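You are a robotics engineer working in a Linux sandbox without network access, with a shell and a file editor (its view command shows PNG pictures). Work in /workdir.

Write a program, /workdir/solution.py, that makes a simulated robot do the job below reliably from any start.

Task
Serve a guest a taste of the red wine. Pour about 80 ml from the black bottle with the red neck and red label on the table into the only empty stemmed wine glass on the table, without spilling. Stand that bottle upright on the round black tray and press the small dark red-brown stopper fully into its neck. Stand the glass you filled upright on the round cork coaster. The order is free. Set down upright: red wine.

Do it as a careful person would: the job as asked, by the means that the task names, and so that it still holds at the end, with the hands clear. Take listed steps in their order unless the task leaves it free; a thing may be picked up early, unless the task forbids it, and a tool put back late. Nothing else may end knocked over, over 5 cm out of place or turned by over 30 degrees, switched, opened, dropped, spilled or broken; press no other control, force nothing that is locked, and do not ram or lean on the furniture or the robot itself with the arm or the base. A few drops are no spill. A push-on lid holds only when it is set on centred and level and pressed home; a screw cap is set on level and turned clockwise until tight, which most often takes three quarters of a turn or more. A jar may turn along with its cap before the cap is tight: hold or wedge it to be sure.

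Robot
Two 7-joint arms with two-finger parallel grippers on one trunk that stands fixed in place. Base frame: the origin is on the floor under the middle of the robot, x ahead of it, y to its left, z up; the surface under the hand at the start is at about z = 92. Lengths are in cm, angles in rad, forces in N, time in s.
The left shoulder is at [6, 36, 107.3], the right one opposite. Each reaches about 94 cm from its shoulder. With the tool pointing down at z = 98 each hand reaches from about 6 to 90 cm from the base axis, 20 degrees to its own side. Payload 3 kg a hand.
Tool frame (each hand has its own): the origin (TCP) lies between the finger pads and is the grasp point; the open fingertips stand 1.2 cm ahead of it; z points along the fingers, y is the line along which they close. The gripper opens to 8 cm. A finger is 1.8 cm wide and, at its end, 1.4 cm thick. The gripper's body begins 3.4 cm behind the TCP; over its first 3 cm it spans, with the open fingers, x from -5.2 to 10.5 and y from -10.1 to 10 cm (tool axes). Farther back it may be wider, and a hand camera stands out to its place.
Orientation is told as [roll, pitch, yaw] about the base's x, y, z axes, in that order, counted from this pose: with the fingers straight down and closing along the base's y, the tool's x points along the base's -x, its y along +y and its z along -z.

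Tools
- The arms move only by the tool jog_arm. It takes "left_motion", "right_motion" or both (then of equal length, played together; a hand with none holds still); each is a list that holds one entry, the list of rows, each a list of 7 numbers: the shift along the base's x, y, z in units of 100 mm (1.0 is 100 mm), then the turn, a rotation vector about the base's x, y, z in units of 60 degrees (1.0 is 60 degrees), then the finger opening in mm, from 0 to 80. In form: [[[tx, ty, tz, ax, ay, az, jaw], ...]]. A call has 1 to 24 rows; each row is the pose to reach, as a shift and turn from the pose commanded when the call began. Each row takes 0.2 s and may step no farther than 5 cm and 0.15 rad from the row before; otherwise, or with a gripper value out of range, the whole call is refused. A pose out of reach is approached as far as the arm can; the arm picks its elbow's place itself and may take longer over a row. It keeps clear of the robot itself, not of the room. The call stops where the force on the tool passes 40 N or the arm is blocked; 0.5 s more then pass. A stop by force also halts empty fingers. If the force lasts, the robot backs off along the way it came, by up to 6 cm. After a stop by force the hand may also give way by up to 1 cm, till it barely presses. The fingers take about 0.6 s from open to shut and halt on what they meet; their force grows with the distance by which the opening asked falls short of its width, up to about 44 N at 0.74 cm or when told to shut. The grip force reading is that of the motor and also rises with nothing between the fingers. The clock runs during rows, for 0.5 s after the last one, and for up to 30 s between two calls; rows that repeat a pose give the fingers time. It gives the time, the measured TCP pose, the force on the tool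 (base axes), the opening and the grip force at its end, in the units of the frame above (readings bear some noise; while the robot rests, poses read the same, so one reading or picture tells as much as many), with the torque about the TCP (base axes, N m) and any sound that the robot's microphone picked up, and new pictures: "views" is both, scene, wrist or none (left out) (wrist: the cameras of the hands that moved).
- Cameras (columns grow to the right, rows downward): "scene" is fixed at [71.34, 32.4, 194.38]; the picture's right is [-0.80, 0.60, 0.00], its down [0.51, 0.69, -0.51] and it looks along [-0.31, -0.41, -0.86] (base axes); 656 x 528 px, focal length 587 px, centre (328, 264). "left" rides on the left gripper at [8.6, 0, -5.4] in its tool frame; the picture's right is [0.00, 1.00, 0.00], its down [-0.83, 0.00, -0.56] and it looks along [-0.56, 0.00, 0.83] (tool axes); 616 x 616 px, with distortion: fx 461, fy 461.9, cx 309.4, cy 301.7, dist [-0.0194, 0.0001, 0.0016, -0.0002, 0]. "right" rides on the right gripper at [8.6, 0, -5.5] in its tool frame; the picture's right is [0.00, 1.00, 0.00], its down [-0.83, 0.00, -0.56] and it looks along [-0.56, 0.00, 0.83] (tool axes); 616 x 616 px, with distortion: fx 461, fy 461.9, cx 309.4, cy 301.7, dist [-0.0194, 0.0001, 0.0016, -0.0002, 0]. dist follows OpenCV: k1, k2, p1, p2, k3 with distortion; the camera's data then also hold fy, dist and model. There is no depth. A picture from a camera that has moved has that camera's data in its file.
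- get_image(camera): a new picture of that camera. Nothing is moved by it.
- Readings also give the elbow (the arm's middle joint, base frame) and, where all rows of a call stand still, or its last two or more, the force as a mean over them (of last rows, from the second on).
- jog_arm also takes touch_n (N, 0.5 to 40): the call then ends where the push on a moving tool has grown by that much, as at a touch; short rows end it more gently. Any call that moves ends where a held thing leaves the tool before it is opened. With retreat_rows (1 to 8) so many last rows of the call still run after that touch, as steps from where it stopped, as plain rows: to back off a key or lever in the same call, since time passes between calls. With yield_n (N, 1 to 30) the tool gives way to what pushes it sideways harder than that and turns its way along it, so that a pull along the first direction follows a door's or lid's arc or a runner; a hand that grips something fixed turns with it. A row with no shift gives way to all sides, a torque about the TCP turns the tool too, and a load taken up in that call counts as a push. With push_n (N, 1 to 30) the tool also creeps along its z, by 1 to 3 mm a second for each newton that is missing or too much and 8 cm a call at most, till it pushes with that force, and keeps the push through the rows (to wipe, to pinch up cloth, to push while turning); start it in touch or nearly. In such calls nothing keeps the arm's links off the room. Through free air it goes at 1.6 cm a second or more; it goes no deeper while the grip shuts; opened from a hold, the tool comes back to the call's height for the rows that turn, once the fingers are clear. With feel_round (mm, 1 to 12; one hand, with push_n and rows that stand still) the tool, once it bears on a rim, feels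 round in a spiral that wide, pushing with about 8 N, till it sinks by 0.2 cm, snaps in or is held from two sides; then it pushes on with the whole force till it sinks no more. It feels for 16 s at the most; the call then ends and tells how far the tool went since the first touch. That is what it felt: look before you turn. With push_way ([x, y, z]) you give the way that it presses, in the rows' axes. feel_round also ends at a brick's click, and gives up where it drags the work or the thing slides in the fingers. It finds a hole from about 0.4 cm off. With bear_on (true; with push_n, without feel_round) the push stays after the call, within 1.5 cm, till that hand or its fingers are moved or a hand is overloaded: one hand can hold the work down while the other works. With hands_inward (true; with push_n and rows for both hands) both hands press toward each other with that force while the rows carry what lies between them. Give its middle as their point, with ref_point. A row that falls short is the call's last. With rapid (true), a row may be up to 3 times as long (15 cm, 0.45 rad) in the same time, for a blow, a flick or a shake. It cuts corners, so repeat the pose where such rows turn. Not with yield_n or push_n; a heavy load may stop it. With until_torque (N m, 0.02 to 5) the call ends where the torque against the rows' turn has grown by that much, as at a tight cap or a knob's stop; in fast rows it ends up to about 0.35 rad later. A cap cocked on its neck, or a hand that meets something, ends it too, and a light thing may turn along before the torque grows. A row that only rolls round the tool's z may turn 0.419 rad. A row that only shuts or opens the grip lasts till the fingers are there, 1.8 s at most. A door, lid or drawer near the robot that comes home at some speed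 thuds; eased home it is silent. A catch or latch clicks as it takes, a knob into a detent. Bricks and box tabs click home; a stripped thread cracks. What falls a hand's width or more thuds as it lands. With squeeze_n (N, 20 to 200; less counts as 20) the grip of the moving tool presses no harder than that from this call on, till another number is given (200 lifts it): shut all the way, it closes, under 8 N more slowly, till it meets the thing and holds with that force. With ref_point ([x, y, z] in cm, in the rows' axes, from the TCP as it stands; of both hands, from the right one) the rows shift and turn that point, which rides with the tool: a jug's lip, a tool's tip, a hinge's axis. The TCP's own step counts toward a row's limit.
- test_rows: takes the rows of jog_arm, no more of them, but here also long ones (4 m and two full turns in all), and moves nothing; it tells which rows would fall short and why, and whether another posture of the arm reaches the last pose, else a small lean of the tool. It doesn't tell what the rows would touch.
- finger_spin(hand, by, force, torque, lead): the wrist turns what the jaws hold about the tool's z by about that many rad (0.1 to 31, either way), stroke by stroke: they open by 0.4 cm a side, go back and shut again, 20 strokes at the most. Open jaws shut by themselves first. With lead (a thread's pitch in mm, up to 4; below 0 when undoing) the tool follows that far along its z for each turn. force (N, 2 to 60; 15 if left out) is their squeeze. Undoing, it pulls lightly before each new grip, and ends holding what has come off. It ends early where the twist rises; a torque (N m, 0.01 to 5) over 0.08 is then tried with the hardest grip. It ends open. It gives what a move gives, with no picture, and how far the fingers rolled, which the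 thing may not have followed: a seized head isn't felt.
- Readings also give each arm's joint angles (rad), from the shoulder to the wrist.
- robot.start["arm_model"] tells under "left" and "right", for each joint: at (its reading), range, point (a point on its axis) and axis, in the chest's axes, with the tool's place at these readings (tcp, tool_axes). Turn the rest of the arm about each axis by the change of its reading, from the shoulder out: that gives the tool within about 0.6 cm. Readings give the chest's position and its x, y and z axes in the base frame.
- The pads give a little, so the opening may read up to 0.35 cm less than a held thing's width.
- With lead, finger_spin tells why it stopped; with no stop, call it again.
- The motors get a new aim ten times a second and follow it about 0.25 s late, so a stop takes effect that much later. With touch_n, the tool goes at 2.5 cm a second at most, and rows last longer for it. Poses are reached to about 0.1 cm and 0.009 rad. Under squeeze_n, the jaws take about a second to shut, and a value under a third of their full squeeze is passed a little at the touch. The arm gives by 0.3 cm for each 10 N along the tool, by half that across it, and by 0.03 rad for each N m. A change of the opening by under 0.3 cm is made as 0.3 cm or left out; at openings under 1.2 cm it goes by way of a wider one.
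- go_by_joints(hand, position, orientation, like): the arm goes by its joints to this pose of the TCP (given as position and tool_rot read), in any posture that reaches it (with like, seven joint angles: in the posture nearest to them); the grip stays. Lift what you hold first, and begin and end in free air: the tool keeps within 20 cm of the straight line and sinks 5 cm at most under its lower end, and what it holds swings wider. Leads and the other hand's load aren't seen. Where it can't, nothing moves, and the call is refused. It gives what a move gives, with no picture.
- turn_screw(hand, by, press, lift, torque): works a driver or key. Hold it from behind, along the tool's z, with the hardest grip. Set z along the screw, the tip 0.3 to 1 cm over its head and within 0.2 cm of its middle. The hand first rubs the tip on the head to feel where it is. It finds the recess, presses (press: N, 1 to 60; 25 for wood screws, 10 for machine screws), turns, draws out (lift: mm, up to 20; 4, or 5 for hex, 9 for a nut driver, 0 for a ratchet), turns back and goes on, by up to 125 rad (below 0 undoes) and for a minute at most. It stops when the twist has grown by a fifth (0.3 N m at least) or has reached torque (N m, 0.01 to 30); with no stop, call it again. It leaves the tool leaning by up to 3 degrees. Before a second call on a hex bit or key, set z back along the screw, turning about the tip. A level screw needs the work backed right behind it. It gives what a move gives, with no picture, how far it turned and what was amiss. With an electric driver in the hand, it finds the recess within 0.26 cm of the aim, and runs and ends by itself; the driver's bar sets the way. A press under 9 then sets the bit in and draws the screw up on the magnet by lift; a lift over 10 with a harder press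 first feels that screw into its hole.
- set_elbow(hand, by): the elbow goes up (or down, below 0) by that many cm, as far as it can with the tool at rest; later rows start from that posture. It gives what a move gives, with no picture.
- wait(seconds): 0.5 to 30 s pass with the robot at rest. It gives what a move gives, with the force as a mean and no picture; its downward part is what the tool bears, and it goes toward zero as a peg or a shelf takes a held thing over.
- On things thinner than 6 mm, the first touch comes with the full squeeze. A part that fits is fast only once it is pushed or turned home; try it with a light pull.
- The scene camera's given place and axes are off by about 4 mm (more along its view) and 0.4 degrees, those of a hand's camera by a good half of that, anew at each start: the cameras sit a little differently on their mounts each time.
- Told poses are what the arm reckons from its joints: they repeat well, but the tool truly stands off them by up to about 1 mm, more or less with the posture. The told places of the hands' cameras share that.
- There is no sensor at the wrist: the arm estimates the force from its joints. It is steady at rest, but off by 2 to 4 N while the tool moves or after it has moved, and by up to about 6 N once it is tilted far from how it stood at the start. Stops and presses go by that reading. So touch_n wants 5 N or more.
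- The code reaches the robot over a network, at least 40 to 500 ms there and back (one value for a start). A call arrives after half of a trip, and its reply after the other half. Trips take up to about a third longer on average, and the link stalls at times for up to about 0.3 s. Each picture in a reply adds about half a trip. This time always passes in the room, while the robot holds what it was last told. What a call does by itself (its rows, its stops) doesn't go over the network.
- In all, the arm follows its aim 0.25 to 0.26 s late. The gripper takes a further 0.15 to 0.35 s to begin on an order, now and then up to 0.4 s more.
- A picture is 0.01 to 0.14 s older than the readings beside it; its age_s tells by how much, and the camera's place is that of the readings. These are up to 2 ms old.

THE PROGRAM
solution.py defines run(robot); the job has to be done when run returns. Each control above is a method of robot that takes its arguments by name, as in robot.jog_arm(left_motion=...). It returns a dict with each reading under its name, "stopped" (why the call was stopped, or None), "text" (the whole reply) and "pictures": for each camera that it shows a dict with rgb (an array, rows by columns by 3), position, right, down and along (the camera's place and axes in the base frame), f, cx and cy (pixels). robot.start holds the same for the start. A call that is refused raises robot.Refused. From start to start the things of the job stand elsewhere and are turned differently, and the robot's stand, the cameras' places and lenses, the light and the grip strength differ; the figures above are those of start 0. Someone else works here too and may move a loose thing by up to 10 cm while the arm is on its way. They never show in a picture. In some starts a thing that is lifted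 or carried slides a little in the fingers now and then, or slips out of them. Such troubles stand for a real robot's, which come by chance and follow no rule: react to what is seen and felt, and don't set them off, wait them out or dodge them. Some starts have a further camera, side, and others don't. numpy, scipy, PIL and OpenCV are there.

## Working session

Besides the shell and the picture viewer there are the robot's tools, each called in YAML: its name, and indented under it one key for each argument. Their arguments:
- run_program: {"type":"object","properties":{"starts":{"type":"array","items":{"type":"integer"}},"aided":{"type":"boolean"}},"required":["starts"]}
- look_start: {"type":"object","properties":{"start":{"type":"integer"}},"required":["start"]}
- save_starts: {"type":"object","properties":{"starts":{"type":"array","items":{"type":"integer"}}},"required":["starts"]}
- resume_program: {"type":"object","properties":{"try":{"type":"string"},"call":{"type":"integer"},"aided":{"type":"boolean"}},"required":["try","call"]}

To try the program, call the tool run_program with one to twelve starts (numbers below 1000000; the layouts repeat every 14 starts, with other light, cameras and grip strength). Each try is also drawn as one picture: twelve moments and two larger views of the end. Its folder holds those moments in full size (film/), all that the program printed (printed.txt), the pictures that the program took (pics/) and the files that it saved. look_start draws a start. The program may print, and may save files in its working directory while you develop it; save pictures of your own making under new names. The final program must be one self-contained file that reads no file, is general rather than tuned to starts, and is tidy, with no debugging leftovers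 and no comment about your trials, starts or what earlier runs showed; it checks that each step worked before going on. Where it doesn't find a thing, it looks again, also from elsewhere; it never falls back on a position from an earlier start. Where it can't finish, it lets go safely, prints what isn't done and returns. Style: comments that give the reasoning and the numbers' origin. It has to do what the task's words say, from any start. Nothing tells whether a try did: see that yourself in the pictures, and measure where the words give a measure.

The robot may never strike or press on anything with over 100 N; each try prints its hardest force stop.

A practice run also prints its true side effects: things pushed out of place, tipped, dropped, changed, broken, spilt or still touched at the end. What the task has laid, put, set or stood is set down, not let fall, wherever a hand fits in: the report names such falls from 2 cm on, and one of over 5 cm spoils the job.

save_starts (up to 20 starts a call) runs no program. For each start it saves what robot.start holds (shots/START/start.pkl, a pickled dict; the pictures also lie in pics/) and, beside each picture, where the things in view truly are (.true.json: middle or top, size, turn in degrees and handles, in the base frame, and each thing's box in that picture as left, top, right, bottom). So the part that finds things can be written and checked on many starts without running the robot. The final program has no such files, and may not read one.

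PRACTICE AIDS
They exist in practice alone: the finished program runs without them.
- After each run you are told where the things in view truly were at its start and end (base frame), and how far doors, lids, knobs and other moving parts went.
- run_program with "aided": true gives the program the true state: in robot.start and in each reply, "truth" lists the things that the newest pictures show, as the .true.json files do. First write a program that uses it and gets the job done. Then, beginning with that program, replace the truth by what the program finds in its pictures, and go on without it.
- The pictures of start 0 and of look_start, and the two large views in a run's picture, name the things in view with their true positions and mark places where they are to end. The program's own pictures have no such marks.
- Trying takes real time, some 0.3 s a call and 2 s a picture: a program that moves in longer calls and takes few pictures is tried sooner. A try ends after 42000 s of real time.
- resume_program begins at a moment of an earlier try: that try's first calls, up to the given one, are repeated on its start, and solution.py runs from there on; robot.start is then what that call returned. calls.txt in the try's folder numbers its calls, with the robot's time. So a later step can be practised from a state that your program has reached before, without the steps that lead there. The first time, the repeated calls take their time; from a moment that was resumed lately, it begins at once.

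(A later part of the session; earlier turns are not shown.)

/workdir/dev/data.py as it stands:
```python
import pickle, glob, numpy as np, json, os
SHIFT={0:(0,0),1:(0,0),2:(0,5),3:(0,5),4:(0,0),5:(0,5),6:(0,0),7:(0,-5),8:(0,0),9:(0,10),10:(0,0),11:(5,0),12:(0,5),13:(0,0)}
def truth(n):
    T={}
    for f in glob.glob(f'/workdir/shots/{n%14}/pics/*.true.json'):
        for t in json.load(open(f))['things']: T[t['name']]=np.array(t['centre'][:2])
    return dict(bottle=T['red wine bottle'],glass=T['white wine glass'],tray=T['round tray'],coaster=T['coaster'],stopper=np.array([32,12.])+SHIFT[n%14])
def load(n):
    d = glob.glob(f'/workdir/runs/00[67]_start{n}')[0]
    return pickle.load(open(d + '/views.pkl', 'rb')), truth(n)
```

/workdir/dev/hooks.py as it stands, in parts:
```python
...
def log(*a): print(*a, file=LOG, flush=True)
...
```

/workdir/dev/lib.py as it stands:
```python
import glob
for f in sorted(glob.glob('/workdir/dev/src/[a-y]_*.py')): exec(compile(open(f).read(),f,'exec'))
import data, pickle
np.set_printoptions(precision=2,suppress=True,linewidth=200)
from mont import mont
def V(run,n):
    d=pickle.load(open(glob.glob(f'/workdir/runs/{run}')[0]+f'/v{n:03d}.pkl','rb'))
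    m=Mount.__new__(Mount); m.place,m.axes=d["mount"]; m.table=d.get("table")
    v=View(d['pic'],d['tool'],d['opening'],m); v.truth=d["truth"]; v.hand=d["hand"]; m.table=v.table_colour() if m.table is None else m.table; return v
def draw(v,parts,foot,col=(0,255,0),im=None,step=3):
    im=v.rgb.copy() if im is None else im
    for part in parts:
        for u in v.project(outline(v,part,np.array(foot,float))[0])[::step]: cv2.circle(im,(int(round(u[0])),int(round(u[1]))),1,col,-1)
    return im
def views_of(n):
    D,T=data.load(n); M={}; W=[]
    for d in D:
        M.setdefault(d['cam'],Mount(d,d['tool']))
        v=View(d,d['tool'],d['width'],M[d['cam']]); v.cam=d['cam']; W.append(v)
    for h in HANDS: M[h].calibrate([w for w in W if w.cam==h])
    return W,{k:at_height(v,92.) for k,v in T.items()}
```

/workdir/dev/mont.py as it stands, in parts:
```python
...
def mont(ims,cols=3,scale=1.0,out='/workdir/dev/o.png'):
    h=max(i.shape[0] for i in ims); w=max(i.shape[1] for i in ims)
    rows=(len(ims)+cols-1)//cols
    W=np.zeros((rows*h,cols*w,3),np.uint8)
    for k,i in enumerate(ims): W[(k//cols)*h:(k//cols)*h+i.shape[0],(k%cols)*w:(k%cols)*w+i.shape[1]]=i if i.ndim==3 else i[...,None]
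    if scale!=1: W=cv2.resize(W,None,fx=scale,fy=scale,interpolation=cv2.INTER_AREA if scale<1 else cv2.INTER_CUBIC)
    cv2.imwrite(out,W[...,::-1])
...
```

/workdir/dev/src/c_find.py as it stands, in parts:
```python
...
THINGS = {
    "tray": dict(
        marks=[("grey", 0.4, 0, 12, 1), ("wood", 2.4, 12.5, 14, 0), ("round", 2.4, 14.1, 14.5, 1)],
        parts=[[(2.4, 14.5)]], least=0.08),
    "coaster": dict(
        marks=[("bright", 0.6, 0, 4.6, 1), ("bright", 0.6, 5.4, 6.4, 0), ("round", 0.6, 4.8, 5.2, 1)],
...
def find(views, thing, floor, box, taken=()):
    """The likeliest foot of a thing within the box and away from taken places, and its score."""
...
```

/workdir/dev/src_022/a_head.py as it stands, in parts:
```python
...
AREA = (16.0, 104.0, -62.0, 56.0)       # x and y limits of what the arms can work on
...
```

run_program:
  starts: [0,2,3,5,6,9,10,13]
  aided: true

```text
start 0: the program ran to its end; ended at 400 s after 238 calls; force stops 0; side effects: none; picture: runs/023_start0/film.png
truly, at the start (base frame, cm): red wine bottle middle [71.6, -8.0, 108.6], turned -160.0 degrees; white wine glass middle [73.3, 3.6, 102.6], turned -91.0 degrees; round tray middle [50.3, 2.2, 93.2], turned -88.0 degrees; coaster middle [27.5, -27.7, 92.3], turned 16.0 degrees
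truly, at the end (base frame, cm): red wine bottle middle [50.3, 2.4, 109.0], turned -143.0 degrees; white wine glass middle [27.4, -27.9, 103.2], turned -99.0 degrees; round tray middle [50.3, 2.2, 93.2], turned -88.0 degrees; coaster middle [27.5, -27.7, 92.3], turned 16.0 degrees
Trouble: the left hand lost its hold.
Not done: pouring 80 ml (the glass holds 0 ml).

start 2: the program ran to its end; ended at 555 s after 270 calls; force stops 0; side effects: none; picture: runs/023_start2/film.png
truly, at the start (base frame, cm): red wine bottle middle [72.9, -25.3, 108.6], turned 119.0 degrees; white wine glass middle [75.1, 23.5, 102.6], turned -114.0 degrees; round tray middle [53.3, 13.0, 93.2], turned -90.0 degrees; coaster middle [31.5, -9.4, 92.3], turned 16.0 degrees
truly, at the end (base frame, cm): red wine bottle middle [53.3, 12.6, 109.0], turned 157.0 degrees; white wine glass middle [31.5, -9.4, 103.2], turned -108.0 degrees; round tray middle [53.3, 13.0, 93.2], turned -90.0 degrees; coaster middle [31.5, -9.4, 92.3], turned 16.0 degrees; red wine stopper middle [53.3, 12.6, 125.6], turned -82.0 degrees
Trouble: the bottle isn't to be seen under the hand.
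Trouble: the stopper isn't to be seen under the hand.
Not done: pouring 80 ml (the glass holds 0 ml).

start 3: the program ran to its end; ended at 413 s after 219 calls; force stops 0; side effects: none; picture: runs/023_start3/film.png
truly, at the start (base frame, cm): red wine bottle middle [79.3, -27.3, 108.6], turned 174.0 degrees; white wine glass middle [75.5, 8.1, 102.6], turned -151.0 degrees; round tray middle [53.3, 13.0, 93.2], turned -90.0 degrees; coaster middle [32.0, -29.7, 92.3], turned -23.0 degrees
truly, at the end (base frame, cm): red wine bottle middle [53.2, 13.4, 109.0], turned -131.0 degrees; white wine glass middle [32.3, -29.8, 103.2], turned -145.0 degrees; round tray middle [53.2, 13.0, 93.2], turned -90.0 degrees; coaster middle [32.0, -29.7, 92.3], turned -23.0 degrees
Not done: pouring 80 ml (the glass holds 0 ml).

start 5: the program ran to its end; ended at 393 s after 238 calls; force stops 0; side effects: none; picture: runs/023_start5/film.png
truly, at the start (base frame, cm): red wine bottle middle [86.4, -24.0, 108.6], turned 18.0 degrees; white wine glass middle [76.3, 19.1, 102.6], turned -9.0 degrees; round tray middle [53.3, 13.0, 93.2], turned -90.0 degrees; coaster middle [29.8, 5.0, 92.3], turned -130.0 degrees
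truly, at the end (base frame, cm): red wine bottle middle [52.9, 13.1, 109.0], turned 71.0 degrees; white wine glass middle [29.8, 5.1, 103.2], turned 33.0 degrees; round tray middle [53.2, 13.0, 93.2], turned -90.0 degrees; coaster middle [29.8, 5.0, 92.3], turned -130.0 degrees; red wine stopper middle [52.9, 13.1, 125.6], turned -93.0 degrees
Trouble: no hand can bring the stopper to its place.
Not done: pouring 80 ml (the glass holds 0 ml).

start 6: the program ran to its end; ended at 537 s after 314 calls; force stops 1, the hardest at 62 N; side effects: none; picture: runs/023_start6/film.png
truly, at the start (base frame, cm): red wine bottle middle [66.5, -16.3, 108.6], turned -115.0 degrees; white wine glass middle [74.1, 15.4, 102.6], turned 90.0 degrees; round tray middle [53.2, 8.0, 93.2], turned -90.0 degrees; coaster middle [25.7, -5.0, 92.3], turned -57.0 degrees
truly, at the end (base frame, cm): red wine bottle middle [52.9, 8.2, 109.0], turned -62.0 degrees; white wine glass middle [25.7, -4.9, 103.2], turned 77.0 degrees; round tray middle [53.2, 8.0, 93.2], turned -90.0 degrees; coaster middle [25.7, -5.0, 92.3], turned -57.0 degrees; red wine stopper middle [52.9, 8.2, 125.6], turned -77.0 degrees
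Trouble: the right arm didn't get there: stopped in row 5 (right hand): the force on the tool passed its limit at 62 N (the readings are from after the stop); the commanded pose is now the measured one.
Trouble: the left camera can't be brought over the bottle.
Trouble: the left camera can't be brought over the bottle.
Trouble: the left hand lost its hold.
Trouble: the left hand lost its hold.
Not done: pouring 80 ml (the glass holds 0 ml).

start 9: the program ran to its end; ended at 462 s after 242 calls; force stops 0; side effects: none; picture: runs/023_start9/film.png
truly, at the start (base frame, cm): red wine bottle middle [85.0, -11.7, 108.6], turned 113.0 degrees; white wine glass middle [77.7, 14.5, 102.6], turned -5.0 degrees; round tray middle [55.3, 20.0, 93.2], turned 94.0 degrees; coaster middle [30.2, 4.6, 92.3], turned -132.0 degrees
truly, at the end (base frame, cm): red wine bottle middle [55.3, 20.3, 109.0], turned 145.0 degrees; white wine glass middle [30.3, 4.5, 103.2], turned 27.0 degrees; round tray middle [55.3, 20.0, 93.2], turned 94.0 degrees; coaster middle [30.2, 4.6, 92.3], turned -132.0 degrees; red wine stopper middle [55.3, 20.3, 125.6], turned -67.0 degrees
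Trouble: no hand can bring the stopper to its place.
Trouble: no hand can bring the glass to its place.
Not done: pouring 80 ml (the glass holds 0 ml).

start 10: the program ran to its end; ended at 511 s after 280 calls; force stops 0; side effects: none; picture: runs/023_start10/film.png
truly, at the start (base frame, cm): red wine bottle middle [75.0, -1.8, 108.6], turned -163.0 degrees; white wine glass middle [74.5, 10.6, 102.6], turned 169.0 degrees; round tray middle [53.2, 8.0, 93.2], turned -90.0 degrees; coaster middle [25.9, -10.0, 92.3], turned 151.0 degrees; jar lid middle [51.2, 43.3, 98.1], turned -96.0 degrees; dark chocolate middle [52.1, -24.9, 93.3], turned 109.0 degrees; aroma jar middle [51.2, 43.3, 95.2], turned -96.0 degrees
truly, at the end (base frame, cm): red wine bottle middle [53.2, 8.2, 109.0], turned -142.0 degrees; white wine glass middle [25.8, -10.2, 103.2], turned 150.0 degrees; round tray middle [53.2, 8.0, 93.2], turned -90.0 degrees; coaster middle [25.9, -10.0, 92.3], turned 151.0 degrees; red wine stopper middle [53.2, 8.2, 125.6], turned -81.0 degrees
Trouble: the bottle slid 4.1 cm through the fingers.
Trouble: the left hand lost its hold.
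Not done: pouring 80 ml (the glass holds 0 ml).

start 13: the program ran to its end; ended at 581 s after 292 calls; force stops 0; side effects: none; picture: runs/023_start13/film.png
truly, at the start (base frame, cm): red wine bottle middle [79.5, -30.0, 108.6], turned -169.0 degrees; white wine glass middle [70.7, -13.5, 102.6], turned 153.0 degrees; round tray middle [53.2, 8.0, 93.2], turned -90.0 degrees; coaster middle [33.5, -30.2, 92.3], turned -45.0 degrees
truly, at the end (base frame, cm): red wine bottle middle [53.0, 8.2, 109.0], turned -93.0 degrees; white wine glass middle [33.6, -30.1, 103.2], turned -175.0 degrees; round tray middle [53.2, 8.0, 93.2], turned -90.0 degrees; coaster middle [33.5, -30.2, 92.3], turned -45.0 degrees
Trouble: the bottle slid 2.7 cm through the fingers.
Trouble: the bottle slid 3.6 cm through the fingers.
Trouble: the stopper isn't to be seen under the hand.
Not done: pouring 80 ml (the glass holds 0 ml).
```

```bash
cd /workdir/runs; grep -n 'FIB\|TROUBLE\|STEP' 023_start6/log.txt; awk '/FIB bottle/{f=1} f{print; n++} n>45{exit}' 023_start6/log.txt | cut -c1-220
```

```text
1:STEP survey 0.0 wall 13:24:57
13:STEP serve 19.6 wall 13:25:55
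14:FIB glass [74.11 15.54 92.  ] -> [67.59 23.12 92.  ]
39:FIB bottle [ 66.52 -16.25  92.  ] -> [ 75.78 -12.48  92.  ]
47:TROUBLE the right arm didn't get there: stopped in row 5 (right hand): the force on the tool passed its limit at 62 N (the readings are from after the stop); the commanded pose is now the measured one
48:STEP let_go 104.0 wall 13:28:37
53:STEP survey 109.5 wall 13:28:53
65:TROUBLE the left camera can't be brought over the bottle
66:STEP let_go 129.1 wall 13:29:48
69:STEP survey 139.6 wall 13:30:08
80:TROUBLE the left camera can't be brought over the bottle
81:STEP let_go 153.2 wall 13:30:50
84:STEP survey 164.0 wall 13:31:11
96:STEP serve 178.7 wall 13:31:53
158:STEP stopper 304.6 wall 13:37:11
162:FIB stopper [31.88 12.06 92.  ] -> [31.9  22.06 92.  ]
176:TROUBLE the left hand lost its hold
177:STEP let_go 344.3 wall 13:38:46
181:STEP stopper 350.1 wall 13:38:58
217:STEP deliver 412.6 wall 13:41:37
218:FIB coaster [25.71 -4.85 92.  ] -> [ 32.01 -12.61  92.  ]
230:TROUBLE the left hand lost its hold
231:STEP let_go 439.1 wall 13:42:34
235:STEP deliver 444.3 wall 13:42:45
FIB bottle [ 66.52 -16.25  92.  ] -> [ 75.78 -12.48  92.  ]
  91.8 swing2 r ok [ 71.86 -11.69 138.   -11.38  15.   180.  ] q[ 0.3  0.   0.1  1.7 -1.3  0.6 -1.7] like[ 0.4  0.   0.   1.7 -1.3  0.6 -1.7]
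   v017 bottle [ 80.95 -10.2   92.  ] score 0.024  err [14.45  6.1   0.  ] 0.0
  95.8 swing2 r ok [ 77.02  -9.44 138.   -11.01  15.   180.  ] q[ 0.3  0.2  0.1  1.4 -1.3  0.6 -1.8] like[ 0.4  0.2  0.   1.4 -1.2  0.6 -1.8]
   v019 bottle [80.78 -9.65 92.  ] score 0.039  err [14.28  6.65  0.  ] 0.0
 100.2 jog_ r [ 76.92  -8.84 129.53] q[ 0.4  0.2  0.1  1.6 -1.5  0.6 -1.5] F[-1. -1.  3.] w8.0    
   v020 bottle [80.32 -8.62 92.  ] score 0.027  err [13.82  7.68  0.  ] 0.0
 104.0 jog_ r [ 76.21  -8.04 124.45] q[ 0.4  0.2 -0.   1.6 -1.5  0.6 -1.5] F[-1.  0.  3.] w8.0  stopped in row 5 (right hand): the force on the tool passed its limit at 62 N (the readings are from after the stop); the co
TROUBLE the right arm didn't get there: stopped in row 5 (right hand): the force on the tool passed its limit at 62 N (the readings are from after the stop); the commanded pose is now the measured one
STEP let_go 104.0 wall 13:28:37
 105.1 jog_ r [ 76.29  -8.14 124.52] q[ 0.4  0.2 -0.   1.6 -1.5  0.6 -1.5] F[0. 1. 4.] w8.0    
 106.6 jog_ r [ 69.28  -6.78 125.  ] q[ 0.5  0.1  0.   1.9 -1.6  0.7 -1.4] F[-0.  0. 15.] w8.0    
 108.4 jog_ r [ 69.42  -6.64 137.47] q[ 0.5  0.   0.   1.7 -1.4  0.7 -1.6] F[-1. -1.  2.] w8.0    
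 109.5 jog_ l [ 48.27  27.49 141.97] q[ 0.2 -0.2  0.   1.3  0.   2.  -1.1] F[1. 2. 1.] w8.0    
STEP survey 109.5 wall 13:28:53
 112.8 swing2 r ok [ 24.79 -71.31 138.   -62.    60.   180.  ] q[-1.  -0.7 -0.1  2.1 -0.1  1.2 -3.1] like[-1.  -0.7 -0.   2.1 -0.   1.2 -3.1]
 116.1 swing2 l ok [ 42.14  28.6  140.     0.    70.   180.  ] q[ 0.3 -0.7 -0.   1.9 -0.1  1.5 -2.9] like[ 0.2 -0.7  0.   1.9 -0.1  1.5 -2.9]
 119.8 swing2 r ok [ 42.14 -17.4  140.     0.    70.   180.  ] q[ 0.5 -0.5  0.1  1.8 -0.1  1.5 -2.6] like[ 0.5 -0.5  0.1  1.8 -0.1  1.5 -2.6]
 121.6 swing2 r ok [ 62.14 -21.4  140.     0.    54.   180.  ] q[ 0.3 -0.2  0.   1.7 -0.2  1.1 -2.8] like[ 0.3 -0.2  0.   1.7 -0.2  1.1 -2.8]
 124.8 swing2 r ok [ 24.79 -71.31 138.   -62.    60.   180.  ] q[-1.  -0.7 -0.1  2.1 -0.1  1.2 -3.1] like[-1.  -0.7 -0.   2.1 -0.   1.2 -3.1]
 126.4 swing2 l ok [ 62.14  28.6  140.     0.    54.   180.  ] q[ 0.2 -0.3 -0.   1.7 -0.1  1.  -3. ] like[ 0.1 -0.3  0.   1.7 -0.1  1.  -3. ]
 129.1 swing2 l ok [ 58.14   4.6  140.   -20.    54.   180.  ] q[ 0.5 -0.1  0.1  1.6 -0.1  1.1 -2.9] like[ 0.6 -0.1  0.   1.6 -0.1  1.1 -2.9]
   v025 tray [53.24  8.18 92.  ] score 0.455  err [0.04 0.18 0.  ] 0.0
   v025 coaster [25.66 -4.9  92.  ] score 0.447  err [-0.04  0.1   0.  ] 0.0
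   v025 stopper [32.07 12.23 92.  ] score 0.357  err [0.07 0.23 0.  ] 0.0
   v025 bottle [ 80.73 -13.07  92.  ] score 0.006 NOT FOUND err [14.23  3.23  0.  ] 0.0
TROUBLE the left camera can't be brought over the bottle
STEP let_go 129.1 wall 13:29:48
 137.7 jog_ r [ 24.78 -71.27 138.02] q[-1.  -0.7 -0.1  2.1 -0.1  1.2 -3.1] F[ 1. -1.  1.] w8.0    
 139.6 jog_ l [ 58.09   4.64 140.01] q[ 0.5 -0.1  0.1  1.6 -0.1  1.1 -2.9] F[4. 2. 1.] w8.0    
STEP survey 139.6 wall 13:30:08
 141.8 swing2 l ok [ 44.96  18.09 140.     0.    70.   180.  ] q[ 0.4 -0.5  0.   1.8 -0.1  1.5 -2.7] like[ 0.4 -0.5  0.1  1.8 -0.1  1.5 -2.7]
 145.0 swing2 r ok [ 44.96 -27.91 140.     0.    70.   180.  ] q[ 0.2 -0.6  0.   1.9 -0.1  1.5 -2.9] like[ 0.2 -0.6  0.   1.9 -0.1  1.5 -2.9]
 146.8 swing2 r ok [ 64.96 -31.91 140.     0.    54.   180.  ] q[ 0.1 -0.2 -0.   1.7 -0.1  1.  -3. ] like[ 0.1 -0.2 -0.   1.7 -0.1  1.  -3. ]
 149.8 swing2 r ok [ 24.79 -71.31 138.   -62.    60.   180.  ] q[-1.  -0.7 -0.1  2.1 -0.1  1.2 -3.1] like[-1.  -0.7 -0.   2.1 -0.   1.2 -3.1]
 151.5 swing2 l ok [ 64.96  18.09 140.     0.    54.   180.  ] q[ 0.4 -0.1 -0.   1.5 -0.2  1.1 -2.7] like[ 0.4 -0.1 -0.   1.5 -0.2  1.1 -2.7]
 153.2 swing2 l ok [ 60.96  -5.91 140.   -20.    54.   180.  ] q[ 0.6  0.2  0.2  1.2 -0.3  1.2 -2.7] like[ 0.7  0.2  0.   1.2 -0.2  1.2 -2.8]
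   v030 tray [53.23  8.23 92.  ] score 0.394  err [0.03 0.23 0.  ] 0.0
   v030 coaster [25.58 -4.81 92.  ] score 0.358  err [-0.12  0.19  0.  ] 0.0
   v030 stopper [32.02 12.26 92.  ] score 0.196  err [0.02 0.26 0.  ] 0.0
   v030 bottle [ 66.78 -16.18  92.  ] score 0.007 NOT FOUND err [0.28 0.12 0.  ] 0.0
TROUBLE the left camera can't be brought over the bottle
STEP let_go 153.2 wall 13:30:50
 162.2 jog_ r [ 24.79 -71.28 138.01] q[-1.  -0.7 -0.1  2.1 -0.1  1.2 -3.1] F[-0. -1.  1.] w8.0    
 164.0 jog_ l [ 60.97  -5.91 139.99] q[ 0.6  0.2  0.2  1.2 -0.3  1.2 -2.7] F[2. 2. 1.] w8.0    
STEP survey 164.0 wall 13:31:11
```

```bash
cd /workdir/runs; for s in 0 2 3 5 9 10 13; do echo == $s; grep 'FIB\|TROUBLE\|NOT FOUND' 023_start$s/log.txt | cut -c1-170; done
```

```text
== 0
FIB bottle [71.68 -7.93 92.  ] -> [ 64.7  -15.09  92.  ]
FIB glass [73.28  3.7  92.  ] -> [74.89 -6.17 92.  ]
   v025 tray [50.1   2.38 92.  ] score 0.062 NOT FOUND err [-0.2   0.18  0.  ] 0.0
FIB stopper [32.09 12.22 92.  ] -> [28.53  2.88 92.  ]
FIB coaster [ 27.54 -27.91  92.  ] -> [ 36.11 -22.75  92.  ]
TROUBLE the left hand lost its hold
== 2
FIB glass [74.96 23.62 92.  ] -> [72.93 33.41 92.  ]
FIB bottle [ 72.77 -25.28  92.  ] -> [ 77.83 -33.91  92.  ]
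   v017 bottle [ 64.8  -46.47  92.  ] score 0.000 NOT FOUND err [ -8.1  -21.17   0.  ] 0.0
TROUBLE the bottle isn't to be seen under the hand
FIB stopper [32.06 16.65 92.  ] -> [28.64 26.05 92.  ]
   v045 stopper [21.61 25.97 92.  ] score 0.000 NOT FOUND err [-10.39   8.97   0.  ] 0.0
TROUBLE the stopper isn't to be seen under the hand
FIB coaster [31.21 -9.3  92.  ] -> [39.91 -4.38 92.  ]
== 3
FIB glass [75.59  8.11 92.  ] -> [76.01 18.1  92.  ]
FIB bottle [ 79.25 -27.32  92.  ] -> [ 69.5  -25.08  92.  ]
FIB stopper [32.12 17.24 92.  ] -> [31.61  7.26 92.  ]
FIB coaster [ 31.94 -29.75  92.  ] -> [ 41.28 -26.18  92.  ]
== 5
FIB glass [76.38 19.21 92.  ] -> [78.44 28.99 92.  ]
FIB bottle [ 86.52 -24.12  92.  ] -> [ 81.85 -15.28  92.  ]
FIB stopper [31.79 17.05 92.  ] -> [28.5  26.49 92.  ]
TROUBLE no hand can bring the stopper to its place
FIB coaster [29.91  5.21 92.  ] -> [27.5  14.91 92.  ]
   v057 coaster [37.9  22.15 92.  ] score 0.020 NOT FOUND err [ 8.1  17.15  0.  ] 0.0
== 9
FIB tray [55.31 19.98 92.  ] -> [62.89 26.5  92.  ]
FIB bottle [ 84.99 -11.59  92.  ] -> [ 75.09 -10.15  92.  ]
FIB stopper [32.09 22.21 92.  ] -> [30.39 32.07 92.  ]
TROUBLE no hand can bring the stopper to its place
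FIB coaster [30.27  4.52 92.  ] -> [27.93 14.24 92.  ]
TROUBLE no hand can bring the glass to its place
== 10
FIB tray [53.16  7.86 92.  ] -> [55.26 -1.92 92.  ]
TROUBLE the bottle slid 4.1 cm through the fingers
FIB glass [74.46 10.47 92.  ] -> [74.58  0.47 92.  ]
FIB stopper [32.13 12.08 92.  ] -> [30.83  2.17 92.  ]
TROUBLE the left hand lost its hold
FIB coaster [ 25.98 -10.04  92.  ] -> [31.51 -1.71 92.  ]
== 13
FIB glass [ 70.59 -13.35  92.  ] -> [ 62.54 -19.29  92.  ]
FIB bottle [ 79.23 -29.86  92.  ] -> [ 69.25 -29.17  92.  ]
TROUBLE the bottle slid 2.7 cm through the fingers
TROUBLE the bottle slid 3.6 cm through the fingers
FIB stopper [31.88 11.88 92.  ] -> [28.46 21.27 92.  ]
   v051 stopper [21.75 25.12 92.  ] score 0.000 NOT FOUND err [-10.25  13.12   0.  ] 0.0
TROUBLE the stopper isn't to be seen under the hand
FIB coaster [ 32.97 -30.05  92.  ] -> [ 41.9  -34.56  92.  ]
```

```bash
cd /workdir/dev; cat mont.py; cat > t60.py <<'EOF'
from lib import *
ims=[]
for n,f in ((17,[80.95,-10.2,92]),(19,[80.78,-9.65,92]),(20,[80.32,-8.62,92]),(26,[66.5,-16.3,92]),(27,[66.5,-16.3,92]),(28,[66.5,-16.3,92])):
    v=V('023_start6',n); ims.append(draw(v,THINGS['bottle']['parts'],f))
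mont(ims,3)
EOF
python3 t60.py; cd ../runs; for d in 021_* 023_*; do echo $d $(grep -h ' bottle \[' $d/log.txt | sed 's/.*score \([0-9.]*\).*/\1/' | tr '\n' ' '); done
```

```text
import sys,pickle,glob,cv2,numpy as np
def load(f):
    return pickle.load(open(f,'rb'))['rgb'] if f.endswith('.pkl') else cv2.imread(f)[...,::-1]
def mont(ims,cols=3,scale=1.0,out='/workdir/dev/o.png'):
    h=max(i.shape[0] for i in ims); w=max(i.shape[1] for i in ims)
    rows=(len(ims)+cols-1)//cols
    W=np.zeros((rows*h,cols*w,3),np.uint8)
    for k,i in enumerate(ims): W[(k//cols)*h:(k//cols)*h+i.shape[0],(k%cols)*w:(k%cols)*w+i.shape[1]]=i if i.ndim==3 else i[...,None]
    if scale!=1: W=cv2.resize(W,None,fx=scale,fy=scale,interpolation=cv2.INTER_AREA if scale<1 else cv2.INTER_CUBIC)
    cv2.imwrite(out,W[...,::-1])
if __name__=='__main__':
    cols=int(sys.argv[1]); sc=float(sys.argv[2]); rot=sys.argv[3]=='r'
    ims=[load(f) for f in sys.argv[4:]]
    mont([np.ascontiguousarray(i[::-1,::-1]) if rot else i for i in ims],cols,sc)
021_start28 0.054 0.061 0.074 0.124 0.168 0.211 0.000 0.164 0.168 0.159 0.161 0.162 0.319
021_start29 0.059 0.047 0.067 0.138 0.132 0.178 0.212 0.000 0.178 0.156 0.175 0.169 0.213 0.290
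021_start30 0.013 0.053 0.095 0.161 0.185 0.232 0.000 0.206 0.087 0.133 0.160 0.177 0.288
021_start32 0.040 0.046 0.106 0.210 0.225 0.250 0.000 0.208 0.171 0.049 0.162 0.176 0.146 0.316
021_start33 0.045 0.058 0.096 0.173 0.124 0.197 0.246 0.000 0.188 0.086 0.148 0.174 0.182 0.296
021_start34 0.043 0.058 0.067 0.136 0.134 0.190 0.218 0.000 0.168 0.136 0.161 0.168 0.184 0.280
021_start36 0.061 0.058 0.095 0.113 0.051 0.085 0.159 0.190 0.217 0.000 0.179 0.138 0.158 0.163 0.206 0.315
021_start37 0.074 0.008 0.052 0.104 0.130 0.126 0.130 0.159 0.000 0.140 0.103 0.165 0.186 0.195 0.281
021_start38 0.019 0.050 0.083 0.132 0.131 0.194 0.243 0.000 0.204 0.157 0.164 0.179 0.210 0.295
021_start39 0.050 0.049 0.070 0.183 0.179 0.164 0.206 0.000 0.198 0.136
021_start40 0.059 0.053 0.081 0.156 0.193 0.202 0.238 0.000 0.181 0.114 0.115 0.158 0.169 0.271
021_start41 0.051 0.050 0.084 0.177 0.189 0.188 0.221 0.000 0.124 0.147 0.176 0.183 0.208 0.268
023_start0 0.063 FIB bottle [71.68 -7.93 92. ] -> [ 64.7 -15.09 92. ] 0.188 0.049 0.065 0.133 0.153 0.163 0.204 0.000 0.203 0.185 0.169 0.156 0.155 0.323
023_start10 0.037 0.051 0.100 0.137 0.050 0.084 0.116 0.189 0.235 0.000 0.223 0.181 0.184 0.177 0.184 0.173 0.296
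023_start13 0.049 FIB bottle [ 79.23 -29.86 92. ] -> [ 69.25 -29.17 92. ] 0.252 0.047 0.105 0.212 0.206 0.050 0.098 0.209 0.203 0.058 0.106 0.207 0.193 0.219 0.000 0.191 0.014 0.159 0.183 0.180 0.216 0.288
023_start2 0.014 FIB bottle [ 72.77 -25.28 92. ] -> [ 77.83 -33.91 92. ] 0.000 0.018 0.038 0.071 0.147 0.123 0.184 0.211 0.000 0.200 0.054 0.088 0.076 0.150 0.175 0.155 0.289
023_start3 0.033 FIB bottle [ 79.25 -27.32 92. ] -> [ 69.5 -25.08 92. ] 0.257 0.064 0.120 0.202 0.193 0.242 0.000 0.182 0.105 0.131 0.169 0.178 0.302
023_start5 0.034 FIB bottle [ 86.52 -24.12 92. ] -> [ 81.85 -15.28 92. ] 0.248 0.056 0.104 0.190 0.180 0.201 0.240 0.000 0.207 0.022 0.157 0.146 0.174 0.203 0.300
023_start6 0.039 FIB bottle [ 66.52 -16.25 92. ] -> [ 75.78 -12.48 92. ] 0.024 0.039 0.027 0.006 0.007 0.009 0.057 0.091 0.164 0.154 0.213 0.000 0.125 0.163 0.167 0.179 0.206 0.292
023_start9 0.069 FIB bottle [ 84.99 -11.59 92. ] -> [ 75.09 -10.15 92. ] 0.238 0.044 0.131 0.126 0.202 0.235 0.000 0.182 0.039 0.079 0.089 0.175 0.171 0.195 0.304
```

View /workdir/dev/o.png

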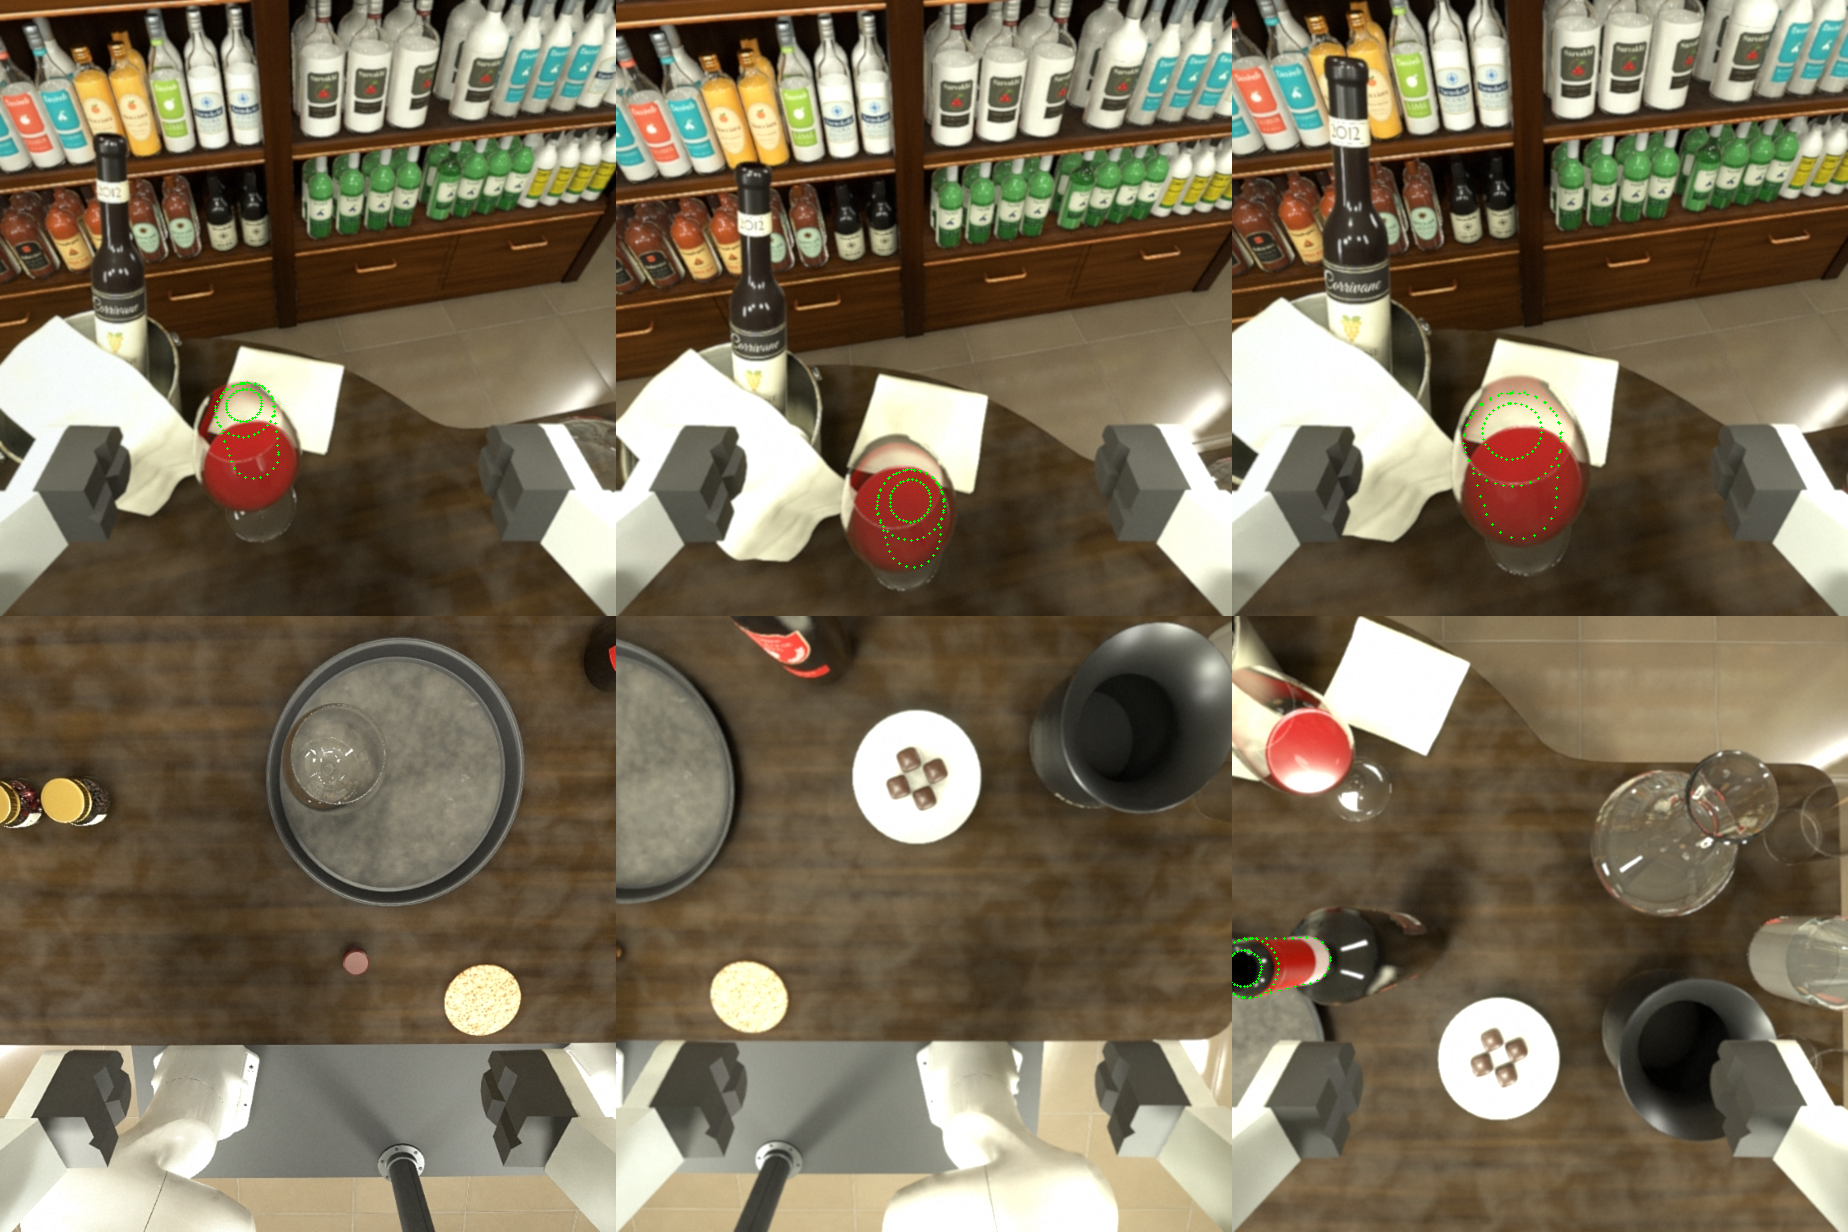

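```bash
cd /workdir/dev; nproc; cat > t61.py <<'EOF'
from lib import *
import re,sys
from multiprocessing import Pool
B=THINGS['bottle']
ALT={'old':B['marks'],
 'dark':B['marks']+[("dark",33.3,0,0.9,1)],
 'dim':B['marks']+[("dim",33.3,0,1.3,1),("red",33.3,0,1.3,0)],
 'darkw':[m for m in B['marks'] if m[0]!='wood']+[("dark",33.3,0,1.3,1)],
 'dark2':B['marks']+[("dark",33.3,0,1.3,1),("red",33.3,0,1.0,0)],
}
def job(a):
    run,n,foot,surv=a
    W=[V(run,k) for k in (range(n-6,n+1) if surv==7 else range(n-4,n+1) if surv else [n])]
    for w in W:
        if surv: w.mount.table=V(run,n+1).mount.table if w.hand==V(run,n+1).hand else w.mount.table
    out=[]
    for k,marks in ALT.items():
        th=dict(B,marks=marks)
        box=(foot[0]-2,foot[0]+2,foot[1]-2,foot[1]+2)
        t=find(W,th,foot[2],box)[1]
        big=AREA if surv else (foot[0]-26,foot[0]+26,foot[1]-26,foot[1]+26)
        f=find(W,th,foot[2],big,[foot])
        out.append((t,f[1]))
    return run,n,surv,out
jobs=[]
for d in sorted(glob.glob('/workdir/runs/021_*')+glob.glob('/workdir/runs/023_*')):
    run=d.split('/')[-1]; first=True; k=0; insurv=False
    for l in open(d+'/log.txt'):
        if l.startswith('STEP'): insurv='survey' in l
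        if l.startswith('STEP deliver'): break
        m=re.match(r'\s+v(\d+) bottle \[\s*([-\d.]+)\s+([-\d.]+)\s+([-\d.]+)\s*\] score ([\d.]+).*err \[\s*([-\d.]+)\s+([-\d.]+)',l)
        if not m: continue
        foot=np.array([float(m[2]),float(m[3]),float(m[4])]); s=float(m[5])
        if run=='023_start6' and int(m[1])<36: foot=np.array([66.5,-16.3,92])
        if insurv: jobs.append((run,int(m[1]),foot,7 if first else 5))
        elif 0<s<0.075: jobs.append((run,int(m[1]),foot,0))
        first=False
print(len(jobs),list(ALT))
with Pool(4) as p:
    for run,n,surv,out in p.imap(job,jobs): print(run,n,surv,' | '.join('%.3f %.3f'%o for o in out),flush=True)
EOF
timeout 570 python3 t61.py
```

```text
2
62 ['old', 'dark', 'dim', 'darkw', 'dark2']
021_start28 6 7 0.039 0.004 | 0.021 0.000 | 0.017 0.001 | 0.017 0.000 | 0.010 0.000
021_start28 8 0 0.060 0.046 | 0.033 0.001 | 0.025 0.003 | 0.034 0.002 | 0.016 0.001
021_start28 9 0 0.069 0.032 | 0.063 0.005 | 0.057 0.006 | 0.069 0.008 | 0.055 0.004
021_start29 6 7 0.067 0.004 | 0.042 0.000 | 0.038 0.000 | 0.045 0.001 | 0.028 0.000
021_start29 16 0 0.047 0.015 | 0.023 0.009 | 0.022 0.012 | 0.025 0.011 | 0.015 0.008
021_start29 17 0 0.067 0.012 | 0.054 0.004 | 0.069 0.005 | 0.061 0.021 | 0.046 0.003
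021_start30 6 7 0.013 0.001 | 0.006 0.000 | 0.005 0.000 | 0.005 0.000 | 0.003 0.000
021_start30 16 0 0.053 0.001 | 0.020 0.001 | 0.022 0.001 | 0.023 0.001 | 0.014 0.001
021_start32 6 7 0.027 0.001 | 0.010 0.000 | 0.010 0.000 | 0.010 0.001 | 0.006 0.000
021_start32 16 0 0.046 0.000 | 0.025 0.000 | 0.026 0.000 | 0.031 0.001 | 0.019 0.000
021_start33 6 7 0.046 0.004 | 0.022 0.001 | 0.012 0.000 | 0.017 0.001 | 0.007 0.000
021_start33 16 0 0.057 0.003 | 0.031 0.002 | 0.027 0.002 | 0.034 0.003 | 0.018 0.002
021_start34 6 7 0.035 0.002 | 0.027 0.000 | 0.020 0.000 | 0.023 0.001 | 0.014 0.000
021_start34 16 0 0.057 0.016 | 0.035 0.011 | 0.019 0.012 | 0.025 0.020 | 0.020 0.009
021_start34 17 0 0.067 0.005 | 0.056 0.003 | 0.068 0.002 | 0.088 0.026 | 0.063 0.002
021_start36 6 7 0.031 0.002 | 0.020 0.000 | 0.018 0.000 | 0.018 0.001 | 0.012 0.000
021_start36 16 0 0.058 0.023 | 0.029 0.017 | 0.024 0.019 | 0.030 0.017 | 0.016 0.014
021_start36 21 0 0.051 0.034 | 0.025 0.026 | 0.022 0.028 | 0.025 0.025 | 0.015 0.020
021_start37 6 7 0.060 0.003 | 0.035 0.000 | 0.021 0.000 | 0.029 0.001 | 0.013 0.000
021_start37 18 5 0.007 0.002 | 0.000 0.000 | 0.000 0.000 | 0.000 0.002 | 0.000 0.000
021_start37 28 0 0.052 0.004 | 0.029 0.001 | 0.025 0.001 | 0.033 0.002 | 0.017 0.001
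021_start38 6 7 0.011 0.004 | 0.005 0.000 | 0.003 0.000 | 0.005 0.001 | 0.002 0.000
021_start38 8 0 0.050 0.022 | 0.029 0.002 | 0.021 0.001 | 0.030 0.002 | 0.014 0.001
021_start39 6 7 0.038 0.002 | 0.020 0.000 | 0.016 0.000 | 0.019 0.001 | 0.010 0.000
021_start39 16 0 0.049 0.005 | 0.026 0.004 | 0.021 0.005 | 0.029 0.017 | 0.015 0.004
021_start39 17 0 0.076 0.006 | 0.061 0.001 | 0.066 0.002 | 0.072 0.013 | 0.058 0.001
021_start40 6 7 0.051 0.003 | 0.022 0.000 | 0.017 0.000 | 0.021 0.001 | 0.010 0.000
021_start40 16 0 0.053 0.030 | 0.021 0.003 | 0.024 0.006 | 0.021 0.010 | 0.014 0.004
021_start41 6 7 0.038 0.002 | 0.022 0.000 | 0.017 0.000 | 0.019 0.001 | 0.010 0.000
021_start41 19 0 0.050 0.000 | 0.024 0.000 | 0.020 0.000 | 0.028 0.001 | 0.012 0.000
023_start0 6 7 0.047 0.004 | 0.025 0.000 | 0.021 0.001 | 0.025 0.001 | 0.012 0.000
023_start0 10 0 0.050 0.041 | 0.019 0.003 | 0.019 0.002 | 0.023 0.004 | 0.010 0.002
023_start0 11 0 0.065 0.024 | 0.051 0.004 | 0.050 0.005 | 0.057 0.005 | 0.042 0.003
023_start10 6 7 0.028 0.004 | 0.015 0.001 | 0.013 0.001 | 0.013 0.003 | 0.008 0.001
023_start10 8 0 0.050 0.021 | 0.020 0.001 | 0.021 0.001 | 0.022 0.001 | 0.011 0.001
023_start10 13 0 0.050 0.023 | 0.025 0.001 | 0.022 0.001 | 0.026 0.001 | 0.013 0.001
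023_start13 6 7 0.038 0.003 | 0.019 0.000 | 0.019 0.000 | 0.021 0.001 | 0.012 0.000
023_start13 19 0 0.047 0.000 | 0.030 0.000 | 0.019 0.000 | 0.034 0.001 | 0.015 0.000
023_start13 25 0 0.050 0.000 | 0.033 0.000 | 0.021 0.000 | 0.035 0.001 | 0.015 0.000
023_start13 31 0 0.057 0.000 | 0.032 0.000 | 0.022 0.000 | 0.035 0.001 | 0.014 0.000
023_start13 56 5 0.015 0.005 | 0.009 0.002 | 0.006 0.001 | 0.011 0.010 | 0.005 0.000
023_start2 6 7 0.012 0.001 | 0.007 0.000 | 0.006 0.001 | 0.006 0.000 | 0.003 0.000
023_start2 22 5 0.016 0.002 | 0.004 0.001 | 0.004 0.000 | 0.005 0.007 | 0.002 0.000
023_start2 24 0 0.038 0.002 | 0.020 0.002 | 0.023 0.001 | 0.016 0.002 | 0.016 0.001
023_start2 25 0 0.091 0.002 | 0.080 0.002 | 0.078 0.002 | 0.075 0.002 | 0.059 0.001
023_start2 50 5 0.051 0.006 | 0.027 0.003 | 0.022 0.002 | 0.029 0.003 | 0.013 0.001
023_start3 6 7 0.022 0.002 | 0.009 0.000 | 0.009 0.001 | 0.009 0.001 | 0.005 0.000
023_start3 19 0 0.064 0.001 | 0.020 0.001 | 0.024 0.001 | 0.025 0.001 | 0.012 0.001
023_start5 6 7 0.032 0.003 | 0.012 0.000 | 0.013 0.001 | 0.013 0.001 | 0.007 0.000
023_start5 19 0 0.056 0.001 | 0.022 0.001 | 0.026 0.001 | 0.026 0.001 | 0.014 0.001
023_start5 43 5 0.022 0.001 | 0.013 0.001 | 0.009 0.000 | 0.013 0.008 | 0.008 0.000
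023_start6 6 7 0.034 0.005 | 0.023 0.000 | 0.019 0.001 | 0.020 0.001 | 0.013 0.000
023_start6 17 0 0.000 0.024 | 0.000 0.005 | 0.000 0.005 | 0.000 0.004 | 0.000 0.004
023_start6 19 0 0.000 0.040 | 0.000 0.001 | 0.000 0.007 | 0.000 0.002 | 0.000 0.001
023_start6 20 0 0.000 0.027 | 0.000 0.001 | 0.000 0.005 | 0.000 0.001 | 0.000 0.001
023_start6 25 5 0.026 0.006 | 0.016 0.003 | 0.012 0.001 | 0.014 0.013 | 0.007 0.000
023_start6 30 5 0.038 0.004 | 0.026 0.000 | 0.019 0.000 | 0.022 0.001 | 0.011 0.000
023_start6 35 5 0.042 0.004 | 0.025 0.000 | 0.017 0.001 | 0.033 0.001 | 0.016 0.000
023_start6 37 0 0.057 0.001 | 0.017 0.001 | 0.020 0.001 | 0.021 0.001 | 0.013 0.001
023_start9 6 7 0.055 0.003 | 0.027 0.000 | 0.018 0.000 | 0.021 0.001 | 0.011 0.000
023_start9 19 0 0.044 0.015 | 0.025 0.002 | 0.024 0.001 | 0.024 0.002 | 0.015 0.001
023_start9 42 5 0.039 0.014 | 0.023 0.006 | 0.015 0.003 | 0.026 0.005 | 0.012 0.002
```

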